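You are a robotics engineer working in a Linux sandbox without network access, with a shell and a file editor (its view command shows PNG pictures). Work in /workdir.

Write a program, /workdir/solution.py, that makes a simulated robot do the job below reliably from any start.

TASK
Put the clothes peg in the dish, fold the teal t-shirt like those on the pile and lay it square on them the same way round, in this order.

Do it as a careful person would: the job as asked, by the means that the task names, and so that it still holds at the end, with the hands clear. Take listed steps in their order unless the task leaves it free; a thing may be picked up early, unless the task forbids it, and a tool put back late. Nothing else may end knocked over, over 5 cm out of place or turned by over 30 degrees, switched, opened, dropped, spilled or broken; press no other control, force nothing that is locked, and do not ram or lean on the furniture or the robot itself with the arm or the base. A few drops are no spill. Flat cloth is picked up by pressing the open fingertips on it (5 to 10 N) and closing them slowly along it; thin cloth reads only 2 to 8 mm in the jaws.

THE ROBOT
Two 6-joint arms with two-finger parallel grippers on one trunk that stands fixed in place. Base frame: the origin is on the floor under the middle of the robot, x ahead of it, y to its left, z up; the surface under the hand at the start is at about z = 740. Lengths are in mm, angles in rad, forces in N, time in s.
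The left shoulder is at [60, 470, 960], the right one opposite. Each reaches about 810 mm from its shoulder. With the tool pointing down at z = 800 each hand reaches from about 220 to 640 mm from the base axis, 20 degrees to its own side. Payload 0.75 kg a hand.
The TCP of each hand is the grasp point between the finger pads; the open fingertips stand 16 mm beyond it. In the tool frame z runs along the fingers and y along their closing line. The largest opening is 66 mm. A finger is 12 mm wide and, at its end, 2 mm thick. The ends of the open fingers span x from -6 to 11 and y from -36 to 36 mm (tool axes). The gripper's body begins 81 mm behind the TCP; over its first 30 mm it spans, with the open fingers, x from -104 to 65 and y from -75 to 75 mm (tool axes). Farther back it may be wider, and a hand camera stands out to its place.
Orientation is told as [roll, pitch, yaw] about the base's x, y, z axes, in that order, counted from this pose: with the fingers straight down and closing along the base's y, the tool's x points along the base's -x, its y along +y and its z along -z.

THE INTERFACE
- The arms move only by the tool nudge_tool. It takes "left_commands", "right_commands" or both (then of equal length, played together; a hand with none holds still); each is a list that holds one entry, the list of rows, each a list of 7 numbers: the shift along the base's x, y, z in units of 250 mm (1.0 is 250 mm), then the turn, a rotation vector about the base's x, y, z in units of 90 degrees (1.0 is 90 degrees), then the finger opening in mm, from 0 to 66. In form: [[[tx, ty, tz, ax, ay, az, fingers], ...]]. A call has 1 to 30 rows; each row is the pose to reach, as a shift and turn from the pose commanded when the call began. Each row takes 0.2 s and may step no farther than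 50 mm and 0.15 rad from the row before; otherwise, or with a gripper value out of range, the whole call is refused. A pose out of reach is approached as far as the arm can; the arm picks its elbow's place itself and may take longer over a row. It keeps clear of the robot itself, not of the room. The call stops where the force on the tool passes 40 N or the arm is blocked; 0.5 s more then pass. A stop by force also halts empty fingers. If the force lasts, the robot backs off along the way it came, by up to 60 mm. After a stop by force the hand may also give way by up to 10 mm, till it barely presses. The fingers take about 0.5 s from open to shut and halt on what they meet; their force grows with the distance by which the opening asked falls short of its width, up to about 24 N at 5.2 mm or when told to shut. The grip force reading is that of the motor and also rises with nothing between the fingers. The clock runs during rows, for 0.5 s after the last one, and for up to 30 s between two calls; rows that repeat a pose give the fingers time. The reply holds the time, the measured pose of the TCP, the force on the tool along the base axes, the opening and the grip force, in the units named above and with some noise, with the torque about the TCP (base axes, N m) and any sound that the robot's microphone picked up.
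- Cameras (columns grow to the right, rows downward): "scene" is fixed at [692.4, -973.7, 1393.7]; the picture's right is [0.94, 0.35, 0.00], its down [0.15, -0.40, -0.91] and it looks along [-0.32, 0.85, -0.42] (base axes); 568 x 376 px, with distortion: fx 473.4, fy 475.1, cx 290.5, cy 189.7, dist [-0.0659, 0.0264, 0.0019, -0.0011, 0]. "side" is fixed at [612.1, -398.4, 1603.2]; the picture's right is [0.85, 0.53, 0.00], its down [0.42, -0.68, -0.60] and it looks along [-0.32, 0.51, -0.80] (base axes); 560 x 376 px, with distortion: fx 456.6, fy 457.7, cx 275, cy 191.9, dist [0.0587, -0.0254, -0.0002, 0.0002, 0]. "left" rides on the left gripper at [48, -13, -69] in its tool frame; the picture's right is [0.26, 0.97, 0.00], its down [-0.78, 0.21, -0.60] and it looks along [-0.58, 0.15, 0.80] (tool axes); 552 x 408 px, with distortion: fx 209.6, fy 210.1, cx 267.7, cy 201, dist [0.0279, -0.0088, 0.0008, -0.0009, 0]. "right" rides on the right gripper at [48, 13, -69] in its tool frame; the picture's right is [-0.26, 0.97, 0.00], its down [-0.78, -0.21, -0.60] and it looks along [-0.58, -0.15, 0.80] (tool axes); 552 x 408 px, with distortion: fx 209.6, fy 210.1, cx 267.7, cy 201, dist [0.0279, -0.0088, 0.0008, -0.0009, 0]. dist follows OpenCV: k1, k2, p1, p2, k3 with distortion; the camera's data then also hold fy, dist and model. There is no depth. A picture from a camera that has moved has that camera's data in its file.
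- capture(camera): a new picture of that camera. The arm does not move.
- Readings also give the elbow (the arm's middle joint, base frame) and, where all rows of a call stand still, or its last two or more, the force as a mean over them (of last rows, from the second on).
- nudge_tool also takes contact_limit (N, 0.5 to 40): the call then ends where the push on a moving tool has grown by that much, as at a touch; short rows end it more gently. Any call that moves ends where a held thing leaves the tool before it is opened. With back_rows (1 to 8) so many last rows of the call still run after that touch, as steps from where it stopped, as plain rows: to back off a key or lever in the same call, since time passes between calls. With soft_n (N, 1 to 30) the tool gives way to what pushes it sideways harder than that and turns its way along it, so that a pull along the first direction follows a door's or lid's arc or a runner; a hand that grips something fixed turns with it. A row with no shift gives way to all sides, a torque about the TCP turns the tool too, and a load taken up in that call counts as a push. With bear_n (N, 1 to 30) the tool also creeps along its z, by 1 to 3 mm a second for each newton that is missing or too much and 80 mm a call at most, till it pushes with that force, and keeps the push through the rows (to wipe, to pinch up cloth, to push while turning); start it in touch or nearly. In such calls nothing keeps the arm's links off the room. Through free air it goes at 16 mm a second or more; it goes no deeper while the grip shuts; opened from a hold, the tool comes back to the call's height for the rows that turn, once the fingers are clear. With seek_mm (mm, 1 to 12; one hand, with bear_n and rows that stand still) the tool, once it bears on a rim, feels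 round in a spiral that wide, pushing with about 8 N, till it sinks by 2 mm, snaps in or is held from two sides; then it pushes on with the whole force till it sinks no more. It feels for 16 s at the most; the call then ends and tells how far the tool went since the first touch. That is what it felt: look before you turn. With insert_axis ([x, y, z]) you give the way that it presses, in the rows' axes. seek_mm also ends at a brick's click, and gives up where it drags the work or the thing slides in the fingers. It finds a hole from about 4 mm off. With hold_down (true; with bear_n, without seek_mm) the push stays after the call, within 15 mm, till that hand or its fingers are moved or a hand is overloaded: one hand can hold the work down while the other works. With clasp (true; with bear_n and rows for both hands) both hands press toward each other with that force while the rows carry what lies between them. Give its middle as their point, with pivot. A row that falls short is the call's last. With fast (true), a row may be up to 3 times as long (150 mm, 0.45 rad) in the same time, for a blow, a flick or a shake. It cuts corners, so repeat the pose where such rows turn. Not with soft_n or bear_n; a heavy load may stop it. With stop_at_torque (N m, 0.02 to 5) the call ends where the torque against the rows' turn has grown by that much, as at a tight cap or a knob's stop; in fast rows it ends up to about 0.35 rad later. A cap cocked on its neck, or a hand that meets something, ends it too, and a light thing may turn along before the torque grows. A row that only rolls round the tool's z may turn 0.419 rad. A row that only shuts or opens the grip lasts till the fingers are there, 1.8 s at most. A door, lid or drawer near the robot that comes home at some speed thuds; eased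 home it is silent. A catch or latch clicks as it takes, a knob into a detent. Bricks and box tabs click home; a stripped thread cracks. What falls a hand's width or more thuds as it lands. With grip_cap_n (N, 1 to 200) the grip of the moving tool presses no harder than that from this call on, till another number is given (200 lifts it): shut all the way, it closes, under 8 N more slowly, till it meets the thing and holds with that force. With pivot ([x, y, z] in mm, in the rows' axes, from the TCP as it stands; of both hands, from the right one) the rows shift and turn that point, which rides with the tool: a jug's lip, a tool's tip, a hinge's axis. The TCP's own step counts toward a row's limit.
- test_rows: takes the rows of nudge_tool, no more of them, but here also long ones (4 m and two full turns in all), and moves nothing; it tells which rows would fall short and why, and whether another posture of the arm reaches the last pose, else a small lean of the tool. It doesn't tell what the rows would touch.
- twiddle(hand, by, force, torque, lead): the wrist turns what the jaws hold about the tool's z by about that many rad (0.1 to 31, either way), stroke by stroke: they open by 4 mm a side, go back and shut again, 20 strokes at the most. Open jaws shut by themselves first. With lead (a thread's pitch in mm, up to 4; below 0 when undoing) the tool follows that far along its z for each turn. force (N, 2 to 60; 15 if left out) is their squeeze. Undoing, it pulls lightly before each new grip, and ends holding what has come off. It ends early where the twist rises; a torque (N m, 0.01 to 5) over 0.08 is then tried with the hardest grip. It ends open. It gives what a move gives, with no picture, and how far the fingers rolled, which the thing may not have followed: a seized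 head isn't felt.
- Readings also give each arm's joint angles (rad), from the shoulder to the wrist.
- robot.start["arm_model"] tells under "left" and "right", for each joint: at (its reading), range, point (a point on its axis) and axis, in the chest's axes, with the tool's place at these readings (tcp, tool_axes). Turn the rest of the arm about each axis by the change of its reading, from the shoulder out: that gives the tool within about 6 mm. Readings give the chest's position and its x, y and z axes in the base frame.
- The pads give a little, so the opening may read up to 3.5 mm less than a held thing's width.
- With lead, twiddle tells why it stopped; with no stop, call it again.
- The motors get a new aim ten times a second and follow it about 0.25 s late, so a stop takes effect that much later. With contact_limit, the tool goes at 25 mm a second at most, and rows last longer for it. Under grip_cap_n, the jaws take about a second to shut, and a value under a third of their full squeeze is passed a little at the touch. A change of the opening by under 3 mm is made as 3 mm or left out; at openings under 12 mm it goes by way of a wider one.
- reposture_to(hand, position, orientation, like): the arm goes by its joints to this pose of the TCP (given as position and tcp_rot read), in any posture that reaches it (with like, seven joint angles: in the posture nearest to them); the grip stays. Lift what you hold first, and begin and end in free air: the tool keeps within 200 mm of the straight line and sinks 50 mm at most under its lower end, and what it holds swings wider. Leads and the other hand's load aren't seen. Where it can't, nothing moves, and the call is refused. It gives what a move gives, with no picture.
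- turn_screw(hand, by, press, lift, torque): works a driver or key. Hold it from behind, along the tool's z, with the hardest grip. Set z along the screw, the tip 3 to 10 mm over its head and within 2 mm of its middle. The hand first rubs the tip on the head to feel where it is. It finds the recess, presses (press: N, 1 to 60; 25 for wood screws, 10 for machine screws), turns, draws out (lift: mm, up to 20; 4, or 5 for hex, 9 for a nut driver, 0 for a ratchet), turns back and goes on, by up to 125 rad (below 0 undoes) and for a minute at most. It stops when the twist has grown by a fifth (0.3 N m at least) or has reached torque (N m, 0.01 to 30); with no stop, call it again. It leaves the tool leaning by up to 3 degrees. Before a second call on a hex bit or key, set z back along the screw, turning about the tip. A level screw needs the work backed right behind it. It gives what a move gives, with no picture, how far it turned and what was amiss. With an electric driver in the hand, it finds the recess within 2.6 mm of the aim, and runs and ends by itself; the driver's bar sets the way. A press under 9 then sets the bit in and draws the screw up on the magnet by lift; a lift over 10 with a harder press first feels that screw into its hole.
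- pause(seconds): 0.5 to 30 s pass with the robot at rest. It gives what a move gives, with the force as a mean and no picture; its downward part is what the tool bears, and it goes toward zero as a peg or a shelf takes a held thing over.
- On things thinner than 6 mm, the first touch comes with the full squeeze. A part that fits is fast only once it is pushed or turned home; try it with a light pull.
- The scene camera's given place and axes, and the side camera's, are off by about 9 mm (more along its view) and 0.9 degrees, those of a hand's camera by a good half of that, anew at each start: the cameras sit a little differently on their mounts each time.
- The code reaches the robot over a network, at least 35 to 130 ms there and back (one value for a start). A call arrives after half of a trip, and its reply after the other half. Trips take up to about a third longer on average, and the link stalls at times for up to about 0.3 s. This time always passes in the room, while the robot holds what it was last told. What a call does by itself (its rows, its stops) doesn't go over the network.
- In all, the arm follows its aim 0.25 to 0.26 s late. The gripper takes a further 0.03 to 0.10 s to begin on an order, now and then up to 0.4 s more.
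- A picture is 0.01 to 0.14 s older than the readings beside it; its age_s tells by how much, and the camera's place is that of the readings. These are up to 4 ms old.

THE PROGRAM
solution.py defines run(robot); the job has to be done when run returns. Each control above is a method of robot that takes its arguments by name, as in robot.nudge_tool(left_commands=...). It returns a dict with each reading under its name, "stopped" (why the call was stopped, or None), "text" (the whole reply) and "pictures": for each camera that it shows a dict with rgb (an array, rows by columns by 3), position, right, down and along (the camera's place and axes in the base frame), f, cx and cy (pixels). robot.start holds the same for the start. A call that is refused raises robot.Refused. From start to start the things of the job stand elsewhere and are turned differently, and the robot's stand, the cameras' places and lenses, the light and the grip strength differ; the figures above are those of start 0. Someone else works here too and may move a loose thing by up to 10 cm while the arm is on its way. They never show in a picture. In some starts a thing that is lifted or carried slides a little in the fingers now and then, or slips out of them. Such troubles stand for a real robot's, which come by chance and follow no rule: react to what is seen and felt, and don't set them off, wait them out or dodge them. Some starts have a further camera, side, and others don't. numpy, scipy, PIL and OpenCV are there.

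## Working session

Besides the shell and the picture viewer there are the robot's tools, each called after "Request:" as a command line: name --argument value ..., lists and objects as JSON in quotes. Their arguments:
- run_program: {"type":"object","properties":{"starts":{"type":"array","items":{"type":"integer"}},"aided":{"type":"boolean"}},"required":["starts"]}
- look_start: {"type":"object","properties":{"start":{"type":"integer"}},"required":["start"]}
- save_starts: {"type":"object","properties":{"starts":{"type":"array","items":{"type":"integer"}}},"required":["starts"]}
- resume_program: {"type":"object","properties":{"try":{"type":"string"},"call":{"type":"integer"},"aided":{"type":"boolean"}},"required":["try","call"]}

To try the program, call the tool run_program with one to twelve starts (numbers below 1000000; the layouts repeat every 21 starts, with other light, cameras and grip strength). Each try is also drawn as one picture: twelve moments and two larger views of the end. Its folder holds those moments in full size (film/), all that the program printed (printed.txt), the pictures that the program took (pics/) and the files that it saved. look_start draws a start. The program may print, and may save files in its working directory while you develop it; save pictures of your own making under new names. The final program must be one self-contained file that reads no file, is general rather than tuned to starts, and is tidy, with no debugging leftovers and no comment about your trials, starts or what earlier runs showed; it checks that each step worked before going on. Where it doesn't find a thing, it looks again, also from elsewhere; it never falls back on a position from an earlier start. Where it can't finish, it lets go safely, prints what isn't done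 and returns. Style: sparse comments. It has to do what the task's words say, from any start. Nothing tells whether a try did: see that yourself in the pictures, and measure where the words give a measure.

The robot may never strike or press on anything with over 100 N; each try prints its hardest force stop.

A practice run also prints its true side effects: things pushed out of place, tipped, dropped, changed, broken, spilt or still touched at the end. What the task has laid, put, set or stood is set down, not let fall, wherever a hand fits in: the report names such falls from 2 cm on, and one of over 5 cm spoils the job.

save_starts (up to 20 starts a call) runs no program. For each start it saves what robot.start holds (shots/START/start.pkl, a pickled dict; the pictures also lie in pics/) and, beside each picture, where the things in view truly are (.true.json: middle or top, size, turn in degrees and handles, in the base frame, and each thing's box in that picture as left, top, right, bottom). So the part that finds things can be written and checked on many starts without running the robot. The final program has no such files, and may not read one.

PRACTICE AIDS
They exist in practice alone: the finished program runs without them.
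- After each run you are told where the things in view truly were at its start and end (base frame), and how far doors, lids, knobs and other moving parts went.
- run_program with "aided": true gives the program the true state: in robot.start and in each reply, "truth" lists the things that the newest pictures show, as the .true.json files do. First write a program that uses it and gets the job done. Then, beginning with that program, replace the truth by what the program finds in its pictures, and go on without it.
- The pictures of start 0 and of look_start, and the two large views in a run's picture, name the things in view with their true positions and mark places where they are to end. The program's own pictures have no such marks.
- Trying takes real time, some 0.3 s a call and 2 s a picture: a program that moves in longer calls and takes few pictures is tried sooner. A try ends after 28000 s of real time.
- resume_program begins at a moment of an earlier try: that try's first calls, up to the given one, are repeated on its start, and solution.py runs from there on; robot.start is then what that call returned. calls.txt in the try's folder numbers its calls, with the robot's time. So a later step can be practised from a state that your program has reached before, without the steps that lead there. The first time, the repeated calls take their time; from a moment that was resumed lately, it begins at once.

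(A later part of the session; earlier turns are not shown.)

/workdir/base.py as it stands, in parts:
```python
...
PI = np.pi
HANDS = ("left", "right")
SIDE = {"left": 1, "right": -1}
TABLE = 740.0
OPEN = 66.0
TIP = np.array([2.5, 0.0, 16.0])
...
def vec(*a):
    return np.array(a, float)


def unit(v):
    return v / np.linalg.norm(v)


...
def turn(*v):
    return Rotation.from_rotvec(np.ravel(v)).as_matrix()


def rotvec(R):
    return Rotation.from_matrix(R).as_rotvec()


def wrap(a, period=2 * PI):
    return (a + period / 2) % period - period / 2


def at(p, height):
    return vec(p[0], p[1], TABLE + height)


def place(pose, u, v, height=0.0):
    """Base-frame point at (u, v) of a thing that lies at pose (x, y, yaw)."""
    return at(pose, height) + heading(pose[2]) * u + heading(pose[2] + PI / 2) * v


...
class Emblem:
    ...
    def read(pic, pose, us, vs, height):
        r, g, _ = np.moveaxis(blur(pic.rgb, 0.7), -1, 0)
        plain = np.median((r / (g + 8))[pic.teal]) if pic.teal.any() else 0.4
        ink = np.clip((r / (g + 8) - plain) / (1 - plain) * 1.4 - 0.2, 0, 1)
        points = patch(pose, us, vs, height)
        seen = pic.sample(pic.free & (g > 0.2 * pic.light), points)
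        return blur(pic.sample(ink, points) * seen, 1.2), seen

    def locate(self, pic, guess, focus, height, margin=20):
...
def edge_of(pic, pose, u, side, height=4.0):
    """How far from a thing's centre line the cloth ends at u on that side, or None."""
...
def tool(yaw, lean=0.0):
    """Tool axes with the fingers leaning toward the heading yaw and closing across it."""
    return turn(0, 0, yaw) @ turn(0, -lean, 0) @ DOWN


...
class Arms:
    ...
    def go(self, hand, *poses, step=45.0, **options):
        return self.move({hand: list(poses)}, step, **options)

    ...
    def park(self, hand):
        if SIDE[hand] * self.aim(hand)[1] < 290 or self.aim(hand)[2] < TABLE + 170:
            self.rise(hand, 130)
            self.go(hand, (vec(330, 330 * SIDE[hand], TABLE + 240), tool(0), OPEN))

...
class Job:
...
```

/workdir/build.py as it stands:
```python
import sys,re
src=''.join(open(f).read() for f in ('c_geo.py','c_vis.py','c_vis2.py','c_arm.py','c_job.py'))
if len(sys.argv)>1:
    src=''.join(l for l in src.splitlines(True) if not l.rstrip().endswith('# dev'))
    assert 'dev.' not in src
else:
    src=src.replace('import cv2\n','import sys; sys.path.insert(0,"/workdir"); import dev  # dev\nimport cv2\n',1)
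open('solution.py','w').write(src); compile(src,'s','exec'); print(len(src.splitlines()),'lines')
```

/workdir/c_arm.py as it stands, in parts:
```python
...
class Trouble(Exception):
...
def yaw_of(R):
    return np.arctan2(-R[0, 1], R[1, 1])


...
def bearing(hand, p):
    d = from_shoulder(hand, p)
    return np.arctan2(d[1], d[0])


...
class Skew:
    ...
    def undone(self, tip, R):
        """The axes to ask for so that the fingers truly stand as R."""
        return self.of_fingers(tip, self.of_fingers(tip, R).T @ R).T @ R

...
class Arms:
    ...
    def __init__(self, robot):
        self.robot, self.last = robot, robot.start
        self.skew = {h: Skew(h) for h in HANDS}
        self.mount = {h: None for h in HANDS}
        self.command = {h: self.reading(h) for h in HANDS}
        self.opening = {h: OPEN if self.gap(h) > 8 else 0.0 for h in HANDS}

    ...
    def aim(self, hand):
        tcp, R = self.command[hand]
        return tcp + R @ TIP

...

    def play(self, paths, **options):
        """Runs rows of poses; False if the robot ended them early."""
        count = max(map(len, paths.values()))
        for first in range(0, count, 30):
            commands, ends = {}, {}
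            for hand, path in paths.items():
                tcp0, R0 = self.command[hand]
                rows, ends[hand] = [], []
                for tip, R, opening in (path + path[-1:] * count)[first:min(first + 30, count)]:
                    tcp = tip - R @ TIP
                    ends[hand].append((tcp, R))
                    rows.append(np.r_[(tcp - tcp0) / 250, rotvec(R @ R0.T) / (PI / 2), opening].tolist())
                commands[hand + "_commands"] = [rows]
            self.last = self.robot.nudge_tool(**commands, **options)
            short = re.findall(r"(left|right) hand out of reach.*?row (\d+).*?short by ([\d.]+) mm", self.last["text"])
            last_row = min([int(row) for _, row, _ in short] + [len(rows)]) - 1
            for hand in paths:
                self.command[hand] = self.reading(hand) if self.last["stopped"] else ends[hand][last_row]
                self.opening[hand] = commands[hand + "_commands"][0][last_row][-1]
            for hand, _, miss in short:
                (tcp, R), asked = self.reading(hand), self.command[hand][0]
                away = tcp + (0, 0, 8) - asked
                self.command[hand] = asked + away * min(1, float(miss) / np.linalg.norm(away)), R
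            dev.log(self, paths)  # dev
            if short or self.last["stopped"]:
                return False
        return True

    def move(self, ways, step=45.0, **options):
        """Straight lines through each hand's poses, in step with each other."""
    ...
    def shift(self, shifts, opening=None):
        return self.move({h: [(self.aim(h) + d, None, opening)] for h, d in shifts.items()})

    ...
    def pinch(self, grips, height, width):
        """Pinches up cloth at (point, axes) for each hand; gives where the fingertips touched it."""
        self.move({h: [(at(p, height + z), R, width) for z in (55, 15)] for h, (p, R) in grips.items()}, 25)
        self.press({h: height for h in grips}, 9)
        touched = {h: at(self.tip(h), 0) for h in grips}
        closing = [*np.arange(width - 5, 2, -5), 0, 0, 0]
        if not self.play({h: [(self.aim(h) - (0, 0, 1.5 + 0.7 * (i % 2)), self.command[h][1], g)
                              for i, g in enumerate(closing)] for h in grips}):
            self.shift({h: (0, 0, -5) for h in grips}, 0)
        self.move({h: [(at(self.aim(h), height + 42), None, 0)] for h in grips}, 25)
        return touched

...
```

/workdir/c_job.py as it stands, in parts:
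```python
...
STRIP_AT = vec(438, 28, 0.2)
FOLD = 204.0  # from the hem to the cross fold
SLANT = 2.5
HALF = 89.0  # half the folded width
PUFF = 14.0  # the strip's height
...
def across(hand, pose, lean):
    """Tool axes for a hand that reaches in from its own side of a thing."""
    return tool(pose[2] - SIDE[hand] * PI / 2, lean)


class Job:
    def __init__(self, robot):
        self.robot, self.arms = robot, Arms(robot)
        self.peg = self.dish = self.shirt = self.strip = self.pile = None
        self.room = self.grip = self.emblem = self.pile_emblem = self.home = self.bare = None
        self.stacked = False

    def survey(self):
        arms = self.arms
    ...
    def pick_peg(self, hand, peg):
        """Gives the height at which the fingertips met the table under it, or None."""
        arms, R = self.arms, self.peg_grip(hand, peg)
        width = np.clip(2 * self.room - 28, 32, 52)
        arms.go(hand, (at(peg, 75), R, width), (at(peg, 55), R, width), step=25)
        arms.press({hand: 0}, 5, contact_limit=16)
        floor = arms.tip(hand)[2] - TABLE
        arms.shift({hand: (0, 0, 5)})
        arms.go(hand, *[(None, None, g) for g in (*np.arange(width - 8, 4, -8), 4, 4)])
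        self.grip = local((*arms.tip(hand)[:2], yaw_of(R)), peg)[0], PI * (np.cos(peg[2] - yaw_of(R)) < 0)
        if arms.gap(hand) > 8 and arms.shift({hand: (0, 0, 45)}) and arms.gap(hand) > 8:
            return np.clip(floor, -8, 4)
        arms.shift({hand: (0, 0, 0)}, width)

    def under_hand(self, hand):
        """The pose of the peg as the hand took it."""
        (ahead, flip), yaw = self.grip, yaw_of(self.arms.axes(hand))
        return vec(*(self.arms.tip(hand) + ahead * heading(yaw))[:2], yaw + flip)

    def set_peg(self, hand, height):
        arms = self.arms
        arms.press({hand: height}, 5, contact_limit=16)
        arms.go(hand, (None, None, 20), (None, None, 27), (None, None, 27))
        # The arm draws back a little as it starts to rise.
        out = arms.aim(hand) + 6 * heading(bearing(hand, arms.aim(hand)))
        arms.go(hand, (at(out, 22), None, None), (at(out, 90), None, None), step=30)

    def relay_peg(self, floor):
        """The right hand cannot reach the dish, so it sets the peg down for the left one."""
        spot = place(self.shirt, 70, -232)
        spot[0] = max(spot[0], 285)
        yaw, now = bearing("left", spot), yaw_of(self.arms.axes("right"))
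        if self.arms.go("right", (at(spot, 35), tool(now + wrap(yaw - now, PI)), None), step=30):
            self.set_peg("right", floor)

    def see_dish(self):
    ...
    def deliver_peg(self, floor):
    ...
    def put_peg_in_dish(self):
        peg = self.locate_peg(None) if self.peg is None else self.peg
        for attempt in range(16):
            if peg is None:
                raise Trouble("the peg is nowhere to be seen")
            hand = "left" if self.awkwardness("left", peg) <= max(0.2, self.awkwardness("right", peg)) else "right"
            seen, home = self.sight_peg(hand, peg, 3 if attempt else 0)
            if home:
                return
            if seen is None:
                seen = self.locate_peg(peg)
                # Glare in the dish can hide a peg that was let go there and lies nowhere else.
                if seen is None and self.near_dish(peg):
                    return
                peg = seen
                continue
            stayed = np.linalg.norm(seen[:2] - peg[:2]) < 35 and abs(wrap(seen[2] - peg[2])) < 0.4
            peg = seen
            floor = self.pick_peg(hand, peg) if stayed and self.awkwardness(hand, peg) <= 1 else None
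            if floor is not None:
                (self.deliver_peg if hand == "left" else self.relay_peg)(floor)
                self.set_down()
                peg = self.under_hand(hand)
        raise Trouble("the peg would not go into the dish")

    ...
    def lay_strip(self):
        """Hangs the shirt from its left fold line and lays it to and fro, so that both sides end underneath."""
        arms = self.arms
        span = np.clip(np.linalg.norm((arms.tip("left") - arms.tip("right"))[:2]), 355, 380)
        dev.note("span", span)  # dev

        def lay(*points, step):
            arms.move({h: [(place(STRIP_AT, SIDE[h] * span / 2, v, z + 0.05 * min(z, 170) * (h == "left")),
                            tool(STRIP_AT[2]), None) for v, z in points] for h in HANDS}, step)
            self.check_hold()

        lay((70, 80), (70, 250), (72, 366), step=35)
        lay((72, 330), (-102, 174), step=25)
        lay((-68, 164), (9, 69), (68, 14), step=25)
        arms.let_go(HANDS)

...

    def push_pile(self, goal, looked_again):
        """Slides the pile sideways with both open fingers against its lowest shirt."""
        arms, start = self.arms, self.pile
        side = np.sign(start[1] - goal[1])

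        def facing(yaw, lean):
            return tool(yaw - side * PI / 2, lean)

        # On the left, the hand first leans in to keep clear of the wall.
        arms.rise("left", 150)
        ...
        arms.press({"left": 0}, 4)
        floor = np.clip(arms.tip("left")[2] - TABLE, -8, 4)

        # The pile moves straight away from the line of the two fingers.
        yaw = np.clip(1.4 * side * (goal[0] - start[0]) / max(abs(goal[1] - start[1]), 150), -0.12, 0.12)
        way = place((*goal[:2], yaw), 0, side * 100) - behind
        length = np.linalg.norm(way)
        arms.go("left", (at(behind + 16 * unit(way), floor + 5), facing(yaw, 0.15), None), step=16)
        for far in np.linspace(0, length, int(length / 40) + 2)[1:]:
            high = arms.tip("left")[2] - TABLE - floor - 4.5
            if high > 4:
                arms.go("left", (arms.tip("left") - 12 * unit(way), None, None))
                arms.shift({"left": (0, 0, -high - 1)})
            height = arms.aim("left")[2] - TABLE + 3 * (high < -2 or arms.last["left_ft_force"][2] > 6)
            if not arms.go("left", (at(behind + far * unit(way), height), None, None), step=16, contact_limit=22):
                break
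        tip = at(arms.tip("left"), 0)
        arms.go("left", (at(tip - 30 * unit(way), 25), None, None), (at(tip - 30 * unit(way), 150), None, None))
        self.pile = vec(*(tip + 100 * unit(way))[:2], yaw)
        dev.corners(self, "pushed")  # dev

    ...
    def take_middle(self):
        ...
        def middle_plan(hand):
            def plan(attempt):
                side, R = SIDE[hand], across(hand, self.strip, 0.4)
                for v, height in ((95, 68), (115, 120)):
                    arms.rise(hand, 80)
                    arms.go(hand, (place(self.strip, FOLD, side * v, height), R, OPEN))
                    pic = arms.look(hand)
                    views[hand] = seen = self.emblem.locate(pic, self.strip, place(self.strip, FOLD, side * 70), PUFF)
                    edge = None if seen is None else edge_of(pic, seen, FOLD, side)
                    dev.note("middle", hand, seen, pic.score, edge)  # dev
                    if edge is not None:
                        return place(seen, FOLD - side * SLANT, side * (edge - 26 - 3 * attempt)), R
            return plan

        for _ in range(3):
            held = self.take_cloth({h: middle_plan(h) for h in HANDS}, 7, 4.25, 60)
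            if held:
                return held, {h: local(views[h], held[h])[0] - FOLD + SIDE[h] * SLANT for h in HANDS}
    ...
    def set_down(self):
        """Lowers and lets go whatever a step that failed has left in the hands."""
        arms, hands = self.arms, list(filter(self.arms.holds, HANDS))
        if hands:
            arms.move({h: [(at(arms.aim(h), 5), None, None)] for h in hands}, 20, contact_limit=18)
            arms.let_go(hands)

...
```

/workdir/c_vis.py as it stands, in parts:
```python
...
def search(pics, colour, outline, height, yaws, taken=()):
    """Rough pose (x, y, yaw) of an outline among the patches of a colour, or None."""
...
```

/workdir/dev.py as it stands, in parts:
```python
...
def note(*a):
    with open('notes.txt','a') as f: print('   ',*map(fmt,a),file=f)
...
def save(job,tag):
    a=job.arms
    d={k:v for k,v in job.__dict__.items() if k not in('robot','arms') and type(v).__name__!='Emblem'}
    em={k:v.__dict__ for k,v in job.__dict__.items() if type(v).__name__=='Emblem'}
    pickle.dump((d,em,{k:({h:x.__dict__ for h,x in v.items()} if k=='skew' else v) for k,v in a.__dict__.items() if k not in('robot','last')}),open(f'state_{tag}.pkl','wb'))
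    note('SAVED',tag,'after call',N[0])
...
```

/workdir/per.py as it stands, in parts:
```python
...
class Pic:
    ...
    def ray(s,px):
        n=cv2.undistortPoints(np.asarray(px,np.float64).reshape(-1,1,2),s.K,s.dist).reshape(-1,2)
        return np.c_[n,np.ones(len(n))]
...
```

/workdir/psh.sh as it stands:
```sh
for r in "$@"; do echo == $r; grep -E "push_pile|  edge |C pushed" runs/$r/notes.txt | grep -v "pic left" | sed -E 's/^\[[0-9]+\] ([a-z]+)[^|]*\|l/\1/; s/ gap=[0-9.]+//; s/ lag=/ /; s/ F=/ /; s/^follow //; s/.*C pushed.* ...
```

```bash
cd /workdir && for k in 216 220; do echo == $k; grep -E "push_pile|^ +(edge |C pushed|pile )" runs/040_start$k/notes.txt | sed -E 's/push_pile<move_pile/P/; s/ gap=[0-9.]+//; s/^ +C pushed .*\] (\[\[[^]]*\],\[[^]]*\]\])$/   TRUE \1/' | cut -c1-110 | head -48; done
```

```text
== 216
    pile [359,432,-0.00] [359,426,-0.00] [363,426,0.00]
[71] P t=129 |l 362,535,847 lag=1,3,-7 F=2,0,3
[72] pic left look<push_pile
    edge [363,426,0.00] [361,432,-0.01] 87
[73] P t=131 |l 360,547,763 lag=1,2,-7 F=3,-2,2
[74] press<push_pile t=132 |l 360,547,740 lag=0,2,-10 F=-3,-2,17
[75] P t=134 |l 352,530,746 lag=8,3,-1 F=-3,-1,0
[76] P t=135 |l 357,515,747 lag=3,-2,-1 F=6,4,-3
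[77] P t=137 |l 358,480,747 lag=3,-3,-2 F=4,3,-2
[78] P t=139 |l 359,444,747 lag=2,-2,-2 F=3,1,-3
[79] P t=141 |l 358,408,748 lag=4,-3,-2 F=2,1,-1
[80] P t=143 |l 354,374,749 lag=7,-4,-4 F=-4,2,2
[81] P t=144 |l 351,385,749 lag=4,1,-0 F=6,-2,-4
[82] P t=145 |l 353,384,749 lag=1,2,-5 F=3,-2,2
[83] P t=148 |l 357,339,748 lag=5,-5,-4 F=-5,2,2
[84] P t=149 |l 349,370,887 lag=8,-1,3 F=-0,-0,-4
   TRUE [[355,237,0.00],[353,240,-2.0]]
    pile [358,239,0.01] [353,234,-0.00] [357,235,0.00]
    pile [357,235,0.00] [365,234,-0.00] [365,235,-0.03]
[119] P t=216 |l 360,133,842 lag=2,-10,-2 F=-5,7,-0
[120] pic left look<push_pile
    edge [365,235,-0.03] None 83
[121] P t=218 |l 362,126,759 lag=-1,-4,-3 F=2,-0,2
[122] press<push_pile t=219 |l 362,126,741 lag=-1,-4,-6 F=1,-0,8
[123] P t=220 |l 358,139,741 lag=4,-1,5 F=5,-7,-3
[124] P t=222 |l 357,158,746 lag=5,-1,4 F=4,-8,-3
[125] P t=224 |l 357,192,745 lag=5,-0,4 F=5,-7,-3
[126] P t=226 |l 358,228,747 lag=5,-1,3 F=4,-7,-4
[127] P t=228 |l 358,261,747 lag=5,1,2 F=6,-6,-4
[128] P t=230 |l 360,297,747 lag=4,0,2 F=4,-5,-4
[129] P t=232 |l 360,331,748 lag=4,1,1 F=4,-4,-4
[130] P t=233 |l 355,306,883 lag=4,-5,7 F=-1,-0,-3
   TRUE [[344,433,4.0],[348,431,3.0]]
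    pile [361,431,0.03] [359,432,0.10] [355,436,0.05]
== 220
    pile [347,486,-0.00] [347,486,-0.00] [350,483,0.03]
[69] P t=116 |l 353,588,857 lag=-6,6,-17 F=1,-1,3
[70] pic left look<push_pile
    edge [350,483,0.03] [346,491,-0.00] 88
[71] P t=118 |l 349,603,773 lag=-6,6,-17 F=2,0,2
[72] press<push_pile t=120 |l 349,606,740 lag=-6,3,-19 F=-2,-2,13
[73] P t=121 |l 346,572,755 lag=-3,20,-10 F=1,-11,0
[74] P t=122 |l 346,572,762 lag=-0,13,-7 F=3,-3,-7
[75] P t=122 |l 350,573,760 lag=-4,12,-16 F=-1,-7,7
[76] P t=124 |l 345,567,758 lag=-2,2,-11 F=4,3,-2
[77] P t=124 |l 342,570,765 lag=3,9,-8 F=-2,-0,-4
[78] P t=125 |l 346,571,757 lag=-0,8,-14 F=-3,-2,2
[79] P t=128 |l 349,532,758 lag=-5,-2,-14 F=3,6,2
[80] P t=128 |l 346,535,766 lag=3,9,-9 F=-2,-2,-4
[81] P t=129 |l 349,537,759 lag=-0,7,-15 F=-3,-2,2
[82] P t=132 |l 351,492,758 lag=-6,-2,-14 F=4,4,0
[83] P t=133 |l 348,497,766 lag=2,7,-8 F=-1,-1,-4
[84] P t=133 |l 351,498,758 lag=-1,6,-15 F=-4,-2,2
[85] P t=136 |l 351,452,758 lag=-6,-2,-15 F=4,4,1
[86] P t=137 |l 348,459,767 lag=3,6,-9 F=-2,-0,-4
[87] P t=138 |l 352,459,758 lag=-0,5,-15 F=-4,-2,2
[88] P t=140 |l 353,414,759 lag=-7,-3,-16 F=4,4,4
[89] P t=141 |l 349,421,767 lag=4,5,-8 F=-1,0,-4
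[90] P t=142 |l 353,422,759 lag=-1,5,-15 F=-1,-1,3
[91] P t=145 |l 351,376,759 lag=-4,-5,-15 F=-2,5,7
[92] P t=145 |l 348,385,767 lag=3,3,-9 F=-0,-0,-4
[93] P t=146 |l 351,385,758 lag=-1,4,-14 F=-2,-1,2
[94] P t=149 |l 349,335,758 lag=-1,-3,-14 F=-5,3,4
[95] P t=150 |l 347,363,895 lag=2,3,-5 F=-1,1,-3
   TRUE [[338,228,1.00],[339,239,-2.0]]
    pile [351,235,0.02] [335,228,-0.00] [339,227,0.01]
    pile [339,227,0.01] [335,240,0.20] [340,237,0.19]
    pile [339,227,0.01] [335,222,-0.00] [336,220,-0.03]
    pile [339,227,0.01] [329,234,0.20] [338,225,0.06]
[149] P t=234 |l 350,119,850 lag=-5,-6,-10 F=-5,7,1
[150] pic left look<push_pile
    edge [338,225,0.06] None 83
[151] P t=236 |l 352,113,769 lag=-7,-1,-13 F=2,-1,2
[152] press<push_pile t=238 |l 352,113,741 lag=-6,-1,-16 F=-0,3,11
[153] P t=239 |l 346,129,749 lag=-1,-1,-2 F=4,-7,-3
[154] P t=240 |l 345,151,751 lag=-0,1,-4 F=4,-9,-3
[155] P t=241 |l 349,145,759 lag=-4,-6,-8 F=-4,4,1
[156] P t=242 |l 349,143,756 lag=-4,-5,-11 F=-3,4,1
[157] P t=244 |l 345,190,750 lag=-0,2,-5 F=4,-7,-3
[158] P t=245 |l 347,184,757 lag=-2,-6,-7 F=-2,5,-0
[159] P t=246 |l 349,182,756 lag=-4,-4,-11 F=-4,5,3
[160] P t=249 |l 345,229,753 lag=-2,3,-8 F=4,-7,-3
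[161] P t=249 |l 347,222,760 lag=-2,-6,-7 F=-2,4,-2
```

```bash
cd /workdir && cat > st10.py <<'E'
import glob,re,numpy as np
nan=np.nan
rows=[]
for r in sorted(glob.glob('runs/02[69]_*')+glob.glob('runs/03[34]_*')+glob.glob('runs/04*')):
    try: L=open(r+'/notes.txt').read().split('\n')
    except: continue
    lay=[l for l in L if 'lay<lay_strip' in l]; E=[l for l in L if l.startswith('    edges')]
    if len(lay)<3 or not E: continue
    P=[l for l in L if 'press<pinch' in l and L.index(l)<L.index(lay[0])]
    g=lambda l,h:[np.array(eval(x),float) for x in re.search(r'\|%s (\S+) lag=(\S+)'%h,l).groups()]
    fl={h:g([l for l in P if '|'+h+' ' in l][-1],h)[0][2]-740 for h in 'lr'}
    e=np.array(eval(E[0].split()[1]),float)
    z=[[g(l,h)[0][2]-740 for h in 'lr'] for l in lay[:3]]
    y=[[g(l,h)[0][1] for h in 'lr'] for l in lay[:3]]
    wl,wr=np.nanmean(e[0,3:])+e[1,4],np.nanmean(e[0,:2])+e[1,0]
    print(r[5:],'top',z[0],'turn z',z[1],'y',y[1],'end',z[2],'floor',list(fl.values()),'right',e[1,4],e[1,0],'w',wl,wr)
    rows.append([z[1][0],z[1][1],fl['l'],fl['r'],e[1,4],e[1,0],wl,wr,*y[1],*y[2]])
R=np.array(rows); R=R[np.isfinite(R).all(1)]; np.save('v/R.npy',R)
for nm,z,f,w in (('left',0,2,6),('right',1,3,7),('left e',0,2,4),('right e',1,3,5)):
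    for X in (np.c_[R[:,z]],np.c_[R[:,z],R[:,f]]):
        A=np.c_[X-X.mean(0),np.ones(len(R))]; c=np.linalg.lstsq(A,R[:,w],rcond=None)[0]
        print(nm,X.mean(0).round(1),X.std(0).round(1),c.round(2),'sd',R[:,w].std().round(1),'->',(R[:,w]-A@c).std().round(1))
E
python3 st10.py | sed 's/np.float64//g; s/[()]//g; s/\.0\b//g'
```

```text
026_start127 top [348, 351] turn z [167, 173] y [-32, -107] end [11, 17] floor [4, 2] right 89 86 w 176 174
026_start130 top [349, 349] turn z [170, 170] y [-33, -109] end [14, 16] floor [3, 2] right 89 97 w 175 175
026_start138 top [350, 351] turn z [168, 170] y [-33, -109] end [9, 14] floor [5, 2] right 75 87 w 168 178
026_start142 top [346, 350] turn z [166, 175] y [-32, -107] end [13, 17] floor [3, 7] right 86 81 w 176 171
026_start143 top [347, 350] turn z [165, 172] y [-32, -107] end [9, 16] floor [0, -1] right 95 90 w 182 181.5
026_start145 top [352, 349] turn z [170, 170] y [-34, -108] end [15, 14] floor [7, -2] right 83 79 w 171 176.5
026_start52 top [351, 351] turn z [174, 173] y [-33, -106] end [15, 16] floor [4, 1] right 83 89 w 174 177
029_start127 top [347, 355] turn z [168, 174] y [-32, -108] end [13, 17] floor [3, 2] right 79 87 w 167 173.5
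029_start163 top [347, 350] turn z [166, 172] y [-34, -110] end [13, 16] floor [4, 6] right 83 86 w 170 175
029_start170 top [352, 348] turn z [170, 167] y [-33, -106] end [13, 10] floor [2, 4] right 93 68 w 182 166.5
029_start171 top [353, 356] turn z [176, 175] y [-34, -103] end [16, 18] floor [2, -2] right 89 90 w 175 180
029_start172 top [349, 349] turn z [168, 172] y [-33, -108] end [11, 15] floor [4, 3] right 94 94 w 179 187
029_start174 top [344, 352] turn z [165, 172] y [-32, -107] end [15, 15] floor [5, 1] right 83 81 w 171 175
029_start175 top [346, 353] turn z [170, 170] y [-34, -109] end [12, 15] floor [7, 4] right 75 86 w 164 172
029_start177 top [354, 351] turn z [174, 173] y [-35, -106] end [13, 15] floor [4, 5] right 81 87 w 169 170
033_start127 top [351, 357] turn z [173, 180] y [-28, -105] end [14, 16] floor [3, 2] right 87 96 w 177 184.5
033_start163 top [353, 352] turn z [177, 176] y [-31, -108] end [13, 15] floor [3, 6] right 93 92 w 182 179
033_start170 top [353, 352] turn z [176, 171] y [-30, -102] end [14, 10] floor [2, 4] right 96 78 w 187 170
033_start171 top [354, 353] turn z [176, 180] y [-31, -100] end [15, 17] floor [2, -2] right 96 99 w 182 182
033_start174 top [355, 347] turn z [177, 173] y [-30, -101] end [13, 9] floor [5, 1] right 96 68 w 185 165
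033_start181 top [356, 351] turn z [173, 178] y [-33, -105] end [14, 15] floor [2, 0] right 91 101 w 179 184
033_start185 top [351, 349] turn z [182, 176] y [-29, -106] end [17, 13] floor [0, -1] right 105 95 w 194.5 180
033_start190 top [356, 353] turn z [179, 179] y [-28, -110] end [11, 15] floor [3, 2] right 93 98 w 183 185.5
034_start171 top [350, 356] turn z [174, 177] y [-35, -108] end [14, 19] floor [2, -2] right 96 102 w 185 186.5
034_start174 top [354, 345] turn z [176, 168] y [-34, -105] end [11, 9] floor [5, 1] right 85 76 w 175 169.5
034_start182 top [352, 350] turn z [176, 173] y [-34, -109] end [11, 15] floor [4, 1] right 76 84 w 164 171.5
034_start183 top [351, 352] turn z [174, 175] y [-33, -108] end [14, 16] floor [4, -1] right 83 86 w 173 179
034_start185 top [349, 350] turn z [173, 171] y [-35, -109] end [12, 13] floor [0, -1] right 95 82 w 180 171
034_start186 top [347, 354] turn z [168, 175] y [-32, -108] end [12, 16] floor [3, 2] right 79 80 w 169 173
034_start187 top [362, 351] turn z [187, 172] y [-38, -103] end [23, 12] floor [7, -2] right 96 74 w 183.5 171.5
034_start191 top [348, 343] turn z [165, 165] y [-31, -105] end [10, 10] floor [3, 4] right 83 77 w 165 166
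040_start216 top [351, 354] turn z [169, 173] y [-31, -107] end [12, 15] floor [5, 1] right 82 80 w 168 170
040_start220 top [357, 351] turn z [184, 172] y [-39, -103] end [25, 14] floor [3, 1] right 97 82 w 186 180
left [172.6] [5.5] [  0.8  176.27] sd 7.4 -> 6
left [172.6   3.4] [5.5 1.8] [  0.79  -2.07 176.27] sd 7.4 -> 4.8
right [173.1] [3.4] [  1.15 175.76] sd 6 -> 4.5
right [173.1   1.5] [3.4 2.5] [  1.07  -0.49 175.76] sd 6 -> 4.4
left e [172.6] [5.5] [ 0.7  88.06] sd 7.4 -> 6.3
left e [172.6   3.4] [5.5 1.8] [ 0.69 -2.24 88.06] sd 7.4 -> 4.9
right e [173.1] [3.4] [ 1.69 86.  ] sd 8.7 -> 6.5
right e [173.1   1.5] [3.4 2.5] [ 1.68 -0.11 86.  ] sd 8.7 -> 6.5
```

```bash
cd /workdir && cat > exp14.py <<'E'

def run(robot):
    job = Job(robot); arms = job.arms
    arms.park("left"); arms.go("right", (vec(300,-180,860), tool(0), OPEN))
    shown=set()
    for x in (165,195,225,255):
        out=[]
        for yaw in (0,0.8,1.5,-0.8,-1.5):
            for tilt in np.arange(0,1.01,0.1):
                R=turn(0,tilt,0)@tool(yaw); tcp0,R0=arms.command["right"]
                rows=[np.r_[(vec(x,-180,z)-R@TIP-tcp0)/250, rotvec(R@R0.T)/(PI/2), 40].tolist() for z in (815,735)]
                r=robot.test_rows(right_commands=[rows]); t=r["text"]
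                k=re.sub(r"[-\d.]+","N",t)[:60]
                if k not in shown: shown.add(k); print(list(r),t[:500])
                if "body" not in t: break
            out.append((yaw,round(float(tilt),1),'short' in t and t[:0]))
        print(x,[o[:2] for o in out])
E
cat base.py exp14.py > solution.py
```

```text
(no output)
```

Request:
run_program --starts '[230]' --aided true

```text
start 230: the program ran to its end; ended at 16 s after 122 calls; force stops 0; side effects: none; picture: runs/041_start230/film.png
truly, at the start (base frame, mm): clothes peg middle [230.0, -182.0, 748.0], turned 89.0 degrees; class dish top [545.0, 460.0, 745.0], turned -90.0 degrees; teal t-shirt middle [468.0, 90.0, 742.0], its own corners (two of the hem, then the upper outer ends) [[237.0, 256.0, 742.0], [237.0, -77.0, 742.0], [583.0, -163.0, 743.0], [583.0, 342.0, 743.0]], the middle of its top edge [671.0, 90.0, 742.0], 100% lying open; folded teal t-shirt middle [359.0, 443.0, 771.0], turned -92.0 degrees; folded teal t-shirt middle [357.0, 444.0, 750.0], turned -95.0 degrees; dish middle [545.0, 460.0, 755.0], turned -90.0 degrees; napkin middle [440.0, -330.0, 755.0], its own corners [[436.0, -238.0, 741.0], [396.0, -324.0, 741.0], [434.0, -487.0, 741.0], [569.0, -301.0, 741.0]], 31% lying open; flavour card middle [255.0, -410.0, 773.0], turned -90.0 degrees
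truly, at the end (base frame, mm): clothes peg middle [230.0, -182.0, 748.0], turned 89.0 degrees; class dish top [545.0, 460.0, 745.0], turned -90.0 degrees; teal t-shirt middle [468.0, 90.0, 742.0], its own corners (two of the hem, then the upper outer ends) [[237.0, 256.0, 742.0], [237.0, -77.0, 742.0], [583.0, -163.0, 743.0], [583.0, 342.0, 743.0]], the middle of its top edge [671.0, 90.0, 742.0], 100% lying open; folded teal t-shirt middle [359.0, 443.0, 771.0], turned -92.0 degrees; napkin middle [440.0, -330.0, 755.0], its own corners [[436.0, -238.0, 741.0], [396.0, -324.0, 741.0], [434.0, -487.0, 741.0], [569.0, -301.0, 741.0]], 31% lying open; folded teal t-shirt middle [357.0, 444.0, 750.0], turned -95.0 degrees; flavour card middle [255.0, -410.0, 773.0], turned -90.0 degrees; dish middle [545.0, 460.0, 755.0], turned -90.0 degrees; iced petit four middle [277.0, -530.0, 764.0], turned -96.0 degrees; iced petit four middle [277.0, -607.0, 763.0], turned -92.0 degrees
['stopped', 'text', 'right hand would fall short', 'truth', 'pictures'] right hand would fall short: row 1, 2 (row 1: the arm would meet the robot's body; short by 21.0 mm and 0.0 rad; no clear posture reaches the last pose from here)
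['stopped', 'text', 'right hand would fall short', 'truth', 'pictures'] right hand would fall short: row 2 (row 2: the arm would meet the robot's body; short by 80.0 mm and 0.0 rad; no clear posture reaches the last pose from here)
165 [(0, 1.0), (0.8, 1.0), (1.5, 1.0), (-0.8, 1.0), (-1.5, 1.0)]
['stopped', 'text', 'every row is in reach', 'truth', 'pictures'] every row is in reach
195 [(0, 0.2), (0.8, 1.0), (1.5, 1.0), (-0.8, 1.0), (-1.5, 1.0)]
225 [(0, 0.1), (0.8, 0.2), (1.5, 0.2), (-0.8, 0.2), (-1.5, 0.2)]
255 [(0, 0.0), (0.8, 0.0), (1.5, 0.0), (-0.8, 0.0), (-1.5, 0.0)]
```

```bash
cd /workdir && cp c_job.py c_job_v38.bak && cp c_arm.py c_arm_v38.bak && python3 - <<'E'
def edit(f,pairs):
    s=open(f).read()
    for a,b in pairs:
        assert s.count(a)==1,(f,a,s.count(a))
        s=s.replace(a,b)
    open(f,'w').write(s)
edit('c_arm.py',[
('''        self.mount = {h: None for h in HANDS}
''','''        self.mount = {h: None for h in HANDS}
        self.floor = {h: 0.0 for h in HANDS}
'''),
('''    def play(self, paths, **options):
''','''    def row(self, hand, tip, R, opening):
        tcp, axes = self.command[hand]
        return np.r_[(tip - R @ TIP - tcp) / 250, rotvec(R @ axes.T) / (PI / 2), opening].tolist()

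    def tilt_needed(self, hand, p, R, opening):
        """How far a hand must tip away from the robot's stand to come down at p."""
        if p[0] > 280:
            return 0.0
        for tilt in np.arange(0, 0.65, 0.1):
            asked = self.skew[hand].undone(at(p, 0), turn(0, tilt, 0) @ R)
            rows = [self.row(hand, at(p, height) - (4, 0, 0), asked, opening) for height in (75, -10)]
            reply = self.robot.test_rows(**{hand + "_commands": [rows]})
            dev.N[0] += 1; dev.note("test", tilt, reply["text"])  # dev
            if "robot's body" not in reply["text"]:
                return tilt
        raise Trouble(f"the robot's stand is in the way at [{p[0]:.0f}, {p[1]:.0f}]")

    def play(self, paths, **options):
'''),
('''                tcp0, R0 = self.command[hand]
                rows, ends[hand] = [], []
                for tip, R, opening in (path + path[-1:] * count)[first:min(first + 30, count)]:
                    tcp = tip - R @ TIP
                    ends[hand].append((tcp, R))
                    rows.append(np.r_[(tcp - tcp0) / 250, rotvec(R @ R0.T) / (PI / 2), opening].tolist())
                commands[hand + "_commands"] = [rows]
''','''                poses = (path + path[-1:] * count)[first:min(first + 30, count)]
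                rows = [self.row(hand, *pose) for pose in poses]
                ends[hand] = [(tip - R @ TIP, R) for tip, R, _ in poses]
                commands[hand + "_commands"] = [rows]
'''),
('''        touched = {h: at(self.tip(h), 0) for h in grips}
''','''        touched = {h: at(self.tip(h), 0) for h in grips}
        self.floor.update({h: np.clip(self.tip(h)[2] - TABLE - height, -5, 5) for h in grips})
''')])
edit('c_job.py',[
('''        self.stacked = False

''','''        self.stacked, self.tilt = False, 0.0

'''),
('''        width = np.clip(2 * self.room - 28, 32, 52)
''','''        width = np.clip(2 * self.room - 28, 32, 52 if peg[0] > 250 else 38)
        self.tilt = arms.tilt_needed(hand, peg, R, width)
        R = turn(0, self.tilt, 0) @ R
'''),
('''    def relay_peg(self, floor):
        """The right hand cannot reach the dish, so it sets the peg down for the left one."""
        spot = place(self.shirt, 70, -232)
        spot[0] = max(spot[0], 285)
        yaw, now = bearing("left", spot), yaw_of(self.arms.axes("right"))
        if self.arms.go("right", (at(spot, 35), tool(now + wrap(yaw - now, PI)), None), step=30):
            self.set_peg("right", floor)
''','''    def relay_peg(self, hand, floor):
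        """Sets the peg down where the left hand, which alone reaches the dish, can take it squarely."""
        spot, R = place(self.shirt, 70, -232), self.arms.axes(hand)
        spot[0] = max(spot[0], 285)
        R = turn(0, 0, wrap(bearing("left", spot) - yaw_of(R), PI)) @ R
        if self.arms.go(hand, (at(spot, 35), R, None), step=30):
            self.set_peg(hand, floor)
'''),
('''            if floor is not None:
                (self.deliver_peg if hand == "left" else self.relay_peg)(floor)
                self.set_down()
                peg = self.under_hand(hand)
''','''            if floor is None:
                continue
            if hand == "right" or self.tilt:
                self.relay_peg(hand, floor)
            else:
                self.deliver_peg(floor)
            self.set_down()
            peg = self.under_hand(hand)
'''),
('''        dev.note("span", span)  # dev

        def lay(*points, step):
            arms.move({h: [(place(STRIP_AT, SIDE[h] * span / 2, v, z + 0.05 * min(z, 170) * (h == "left")),
                            tool(STRIP_AT[2]), None) for v, z in points] for h in HANDS}, step)
''','''        high = {h: 0.0 for h in HANDS}
        dev.note("span", span)  # dev

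        def lay(*points, step):
            arms.move({h: [(place(STRIP_AT, SIDE[h] * span / 2, v, z + 0.05 * min(z, 170) * (h == "left") - high[h]),
                            tool(STRIP_AT[2]), None) for v, z in points] for h in HANDS}, step)
'''),
('''        lay((72, 330), (-102, 174), step=25)
''','''        lay((72, 330), (-62, 210), step=25)
        # The height at the turn sets the width, and the soft joints stray from their aim.
        high.update({h: np.clip(arms.tip(h)[2] - TABLE - arms.floor[h] - 208, -15, 15) for h in HANDS})
        dev.note("high", high, arms.floor)  # dev
        lay((-102, 174), step=25)
'''),
('''        for far in np.linspace(0, length, int(length / 40) + 2)[1:]:
            high = arms.tip("left")[2] - TABLE - floor - 4.5
            if high > 4:
                arms.go("left", (arms.tip("left") - 12 * unit(way), None, None))
                arms.shift({"left": (0, 0, -high - 1)})
            height = arms.aim("left")[2] - TABLE + 3 * (high < -2 or arms.last["left_ft_force"][2] > 6)
''','''        for far in np.linspace(0, length, int(length / 40) + 2)[1:]:
            height = self.skim(floor, unit(way))
'''),
('''    def push_pile(self, goal, looked_again):
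''','''    def skim(self, floor, ahead):
        """Keeps the pushing fingertips just above the table; gives the height to aim at."""
        arms = self.arms

        def high():
            return arms.tip("left")[2] - TABLE - floor - 4.5

        if high() > 4:
            arms.go("left", (at(arms.tip("left") - 12 * ahead, arms.aim("left")[2] - TABLE), None, None))
        for _ in range(3):
            if high() > 3 and arms.last["left_ft_force"][2] < 8:
                arms.shift({"left": (0, 0, -high() - 1)})
        return arms.aim("left")[2] - TABLE + 3 * (high() < -2 or high() < 1 and arms.last["left_ft_force"][2] > 6)

    def push_pile(self, goal, looked_again):
'''),
('''                side, R = SIDE[hand], across(hand, self.strip, 0.4)
                for v, height''','''                side, R, edge = SIDE[hand], across(hand, self.strip, 0.4), None
                views.pop(hand, None)
                for v, height'''),
('''                    views[hand] = seen = self.emblem.locate(pic, self.strip, place(self.strip, FOLD, side * 70), PUFF)
                    edge = None if seen is None else edge_of(pic, seen, FOLD, side)
                    dev.note("middle", hand, seen, pic.score, edge)  # dev
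                    if edge is not None:
                        return place(seen, FOLD - side * SLANT, side * (edge - 26 - 3 * attempt)), R
''','''                    seen = self.emblem.locate(pic, self.strip, place(self.strip, FOLD, side * 70), PUFF)
                    if seen is not None:
                        views[hand], edge = seen, edge_of(pic, seen, FOLD, side)
                    dev.note("middle", hand, seen, pic.score, edge)  # dev
                    if edge is not None:
                        break
                # Where the pile hides the edge, the print alone tells where it runs.
                if hand in views:
                    return place(views[hand], FOLD - side * SLANT, side * ((edge or HALF) - 26 - 3 * attempt)), R
''')])
s=open('c_job.py').read()
s=s.replace("            if high() > 3 and arms.last","            if high() > 4 and arms.last")
open('c_job.py','w').write(s)
E
python3 build.py && cp solution.py base.py
```

```text
1329 lines
```

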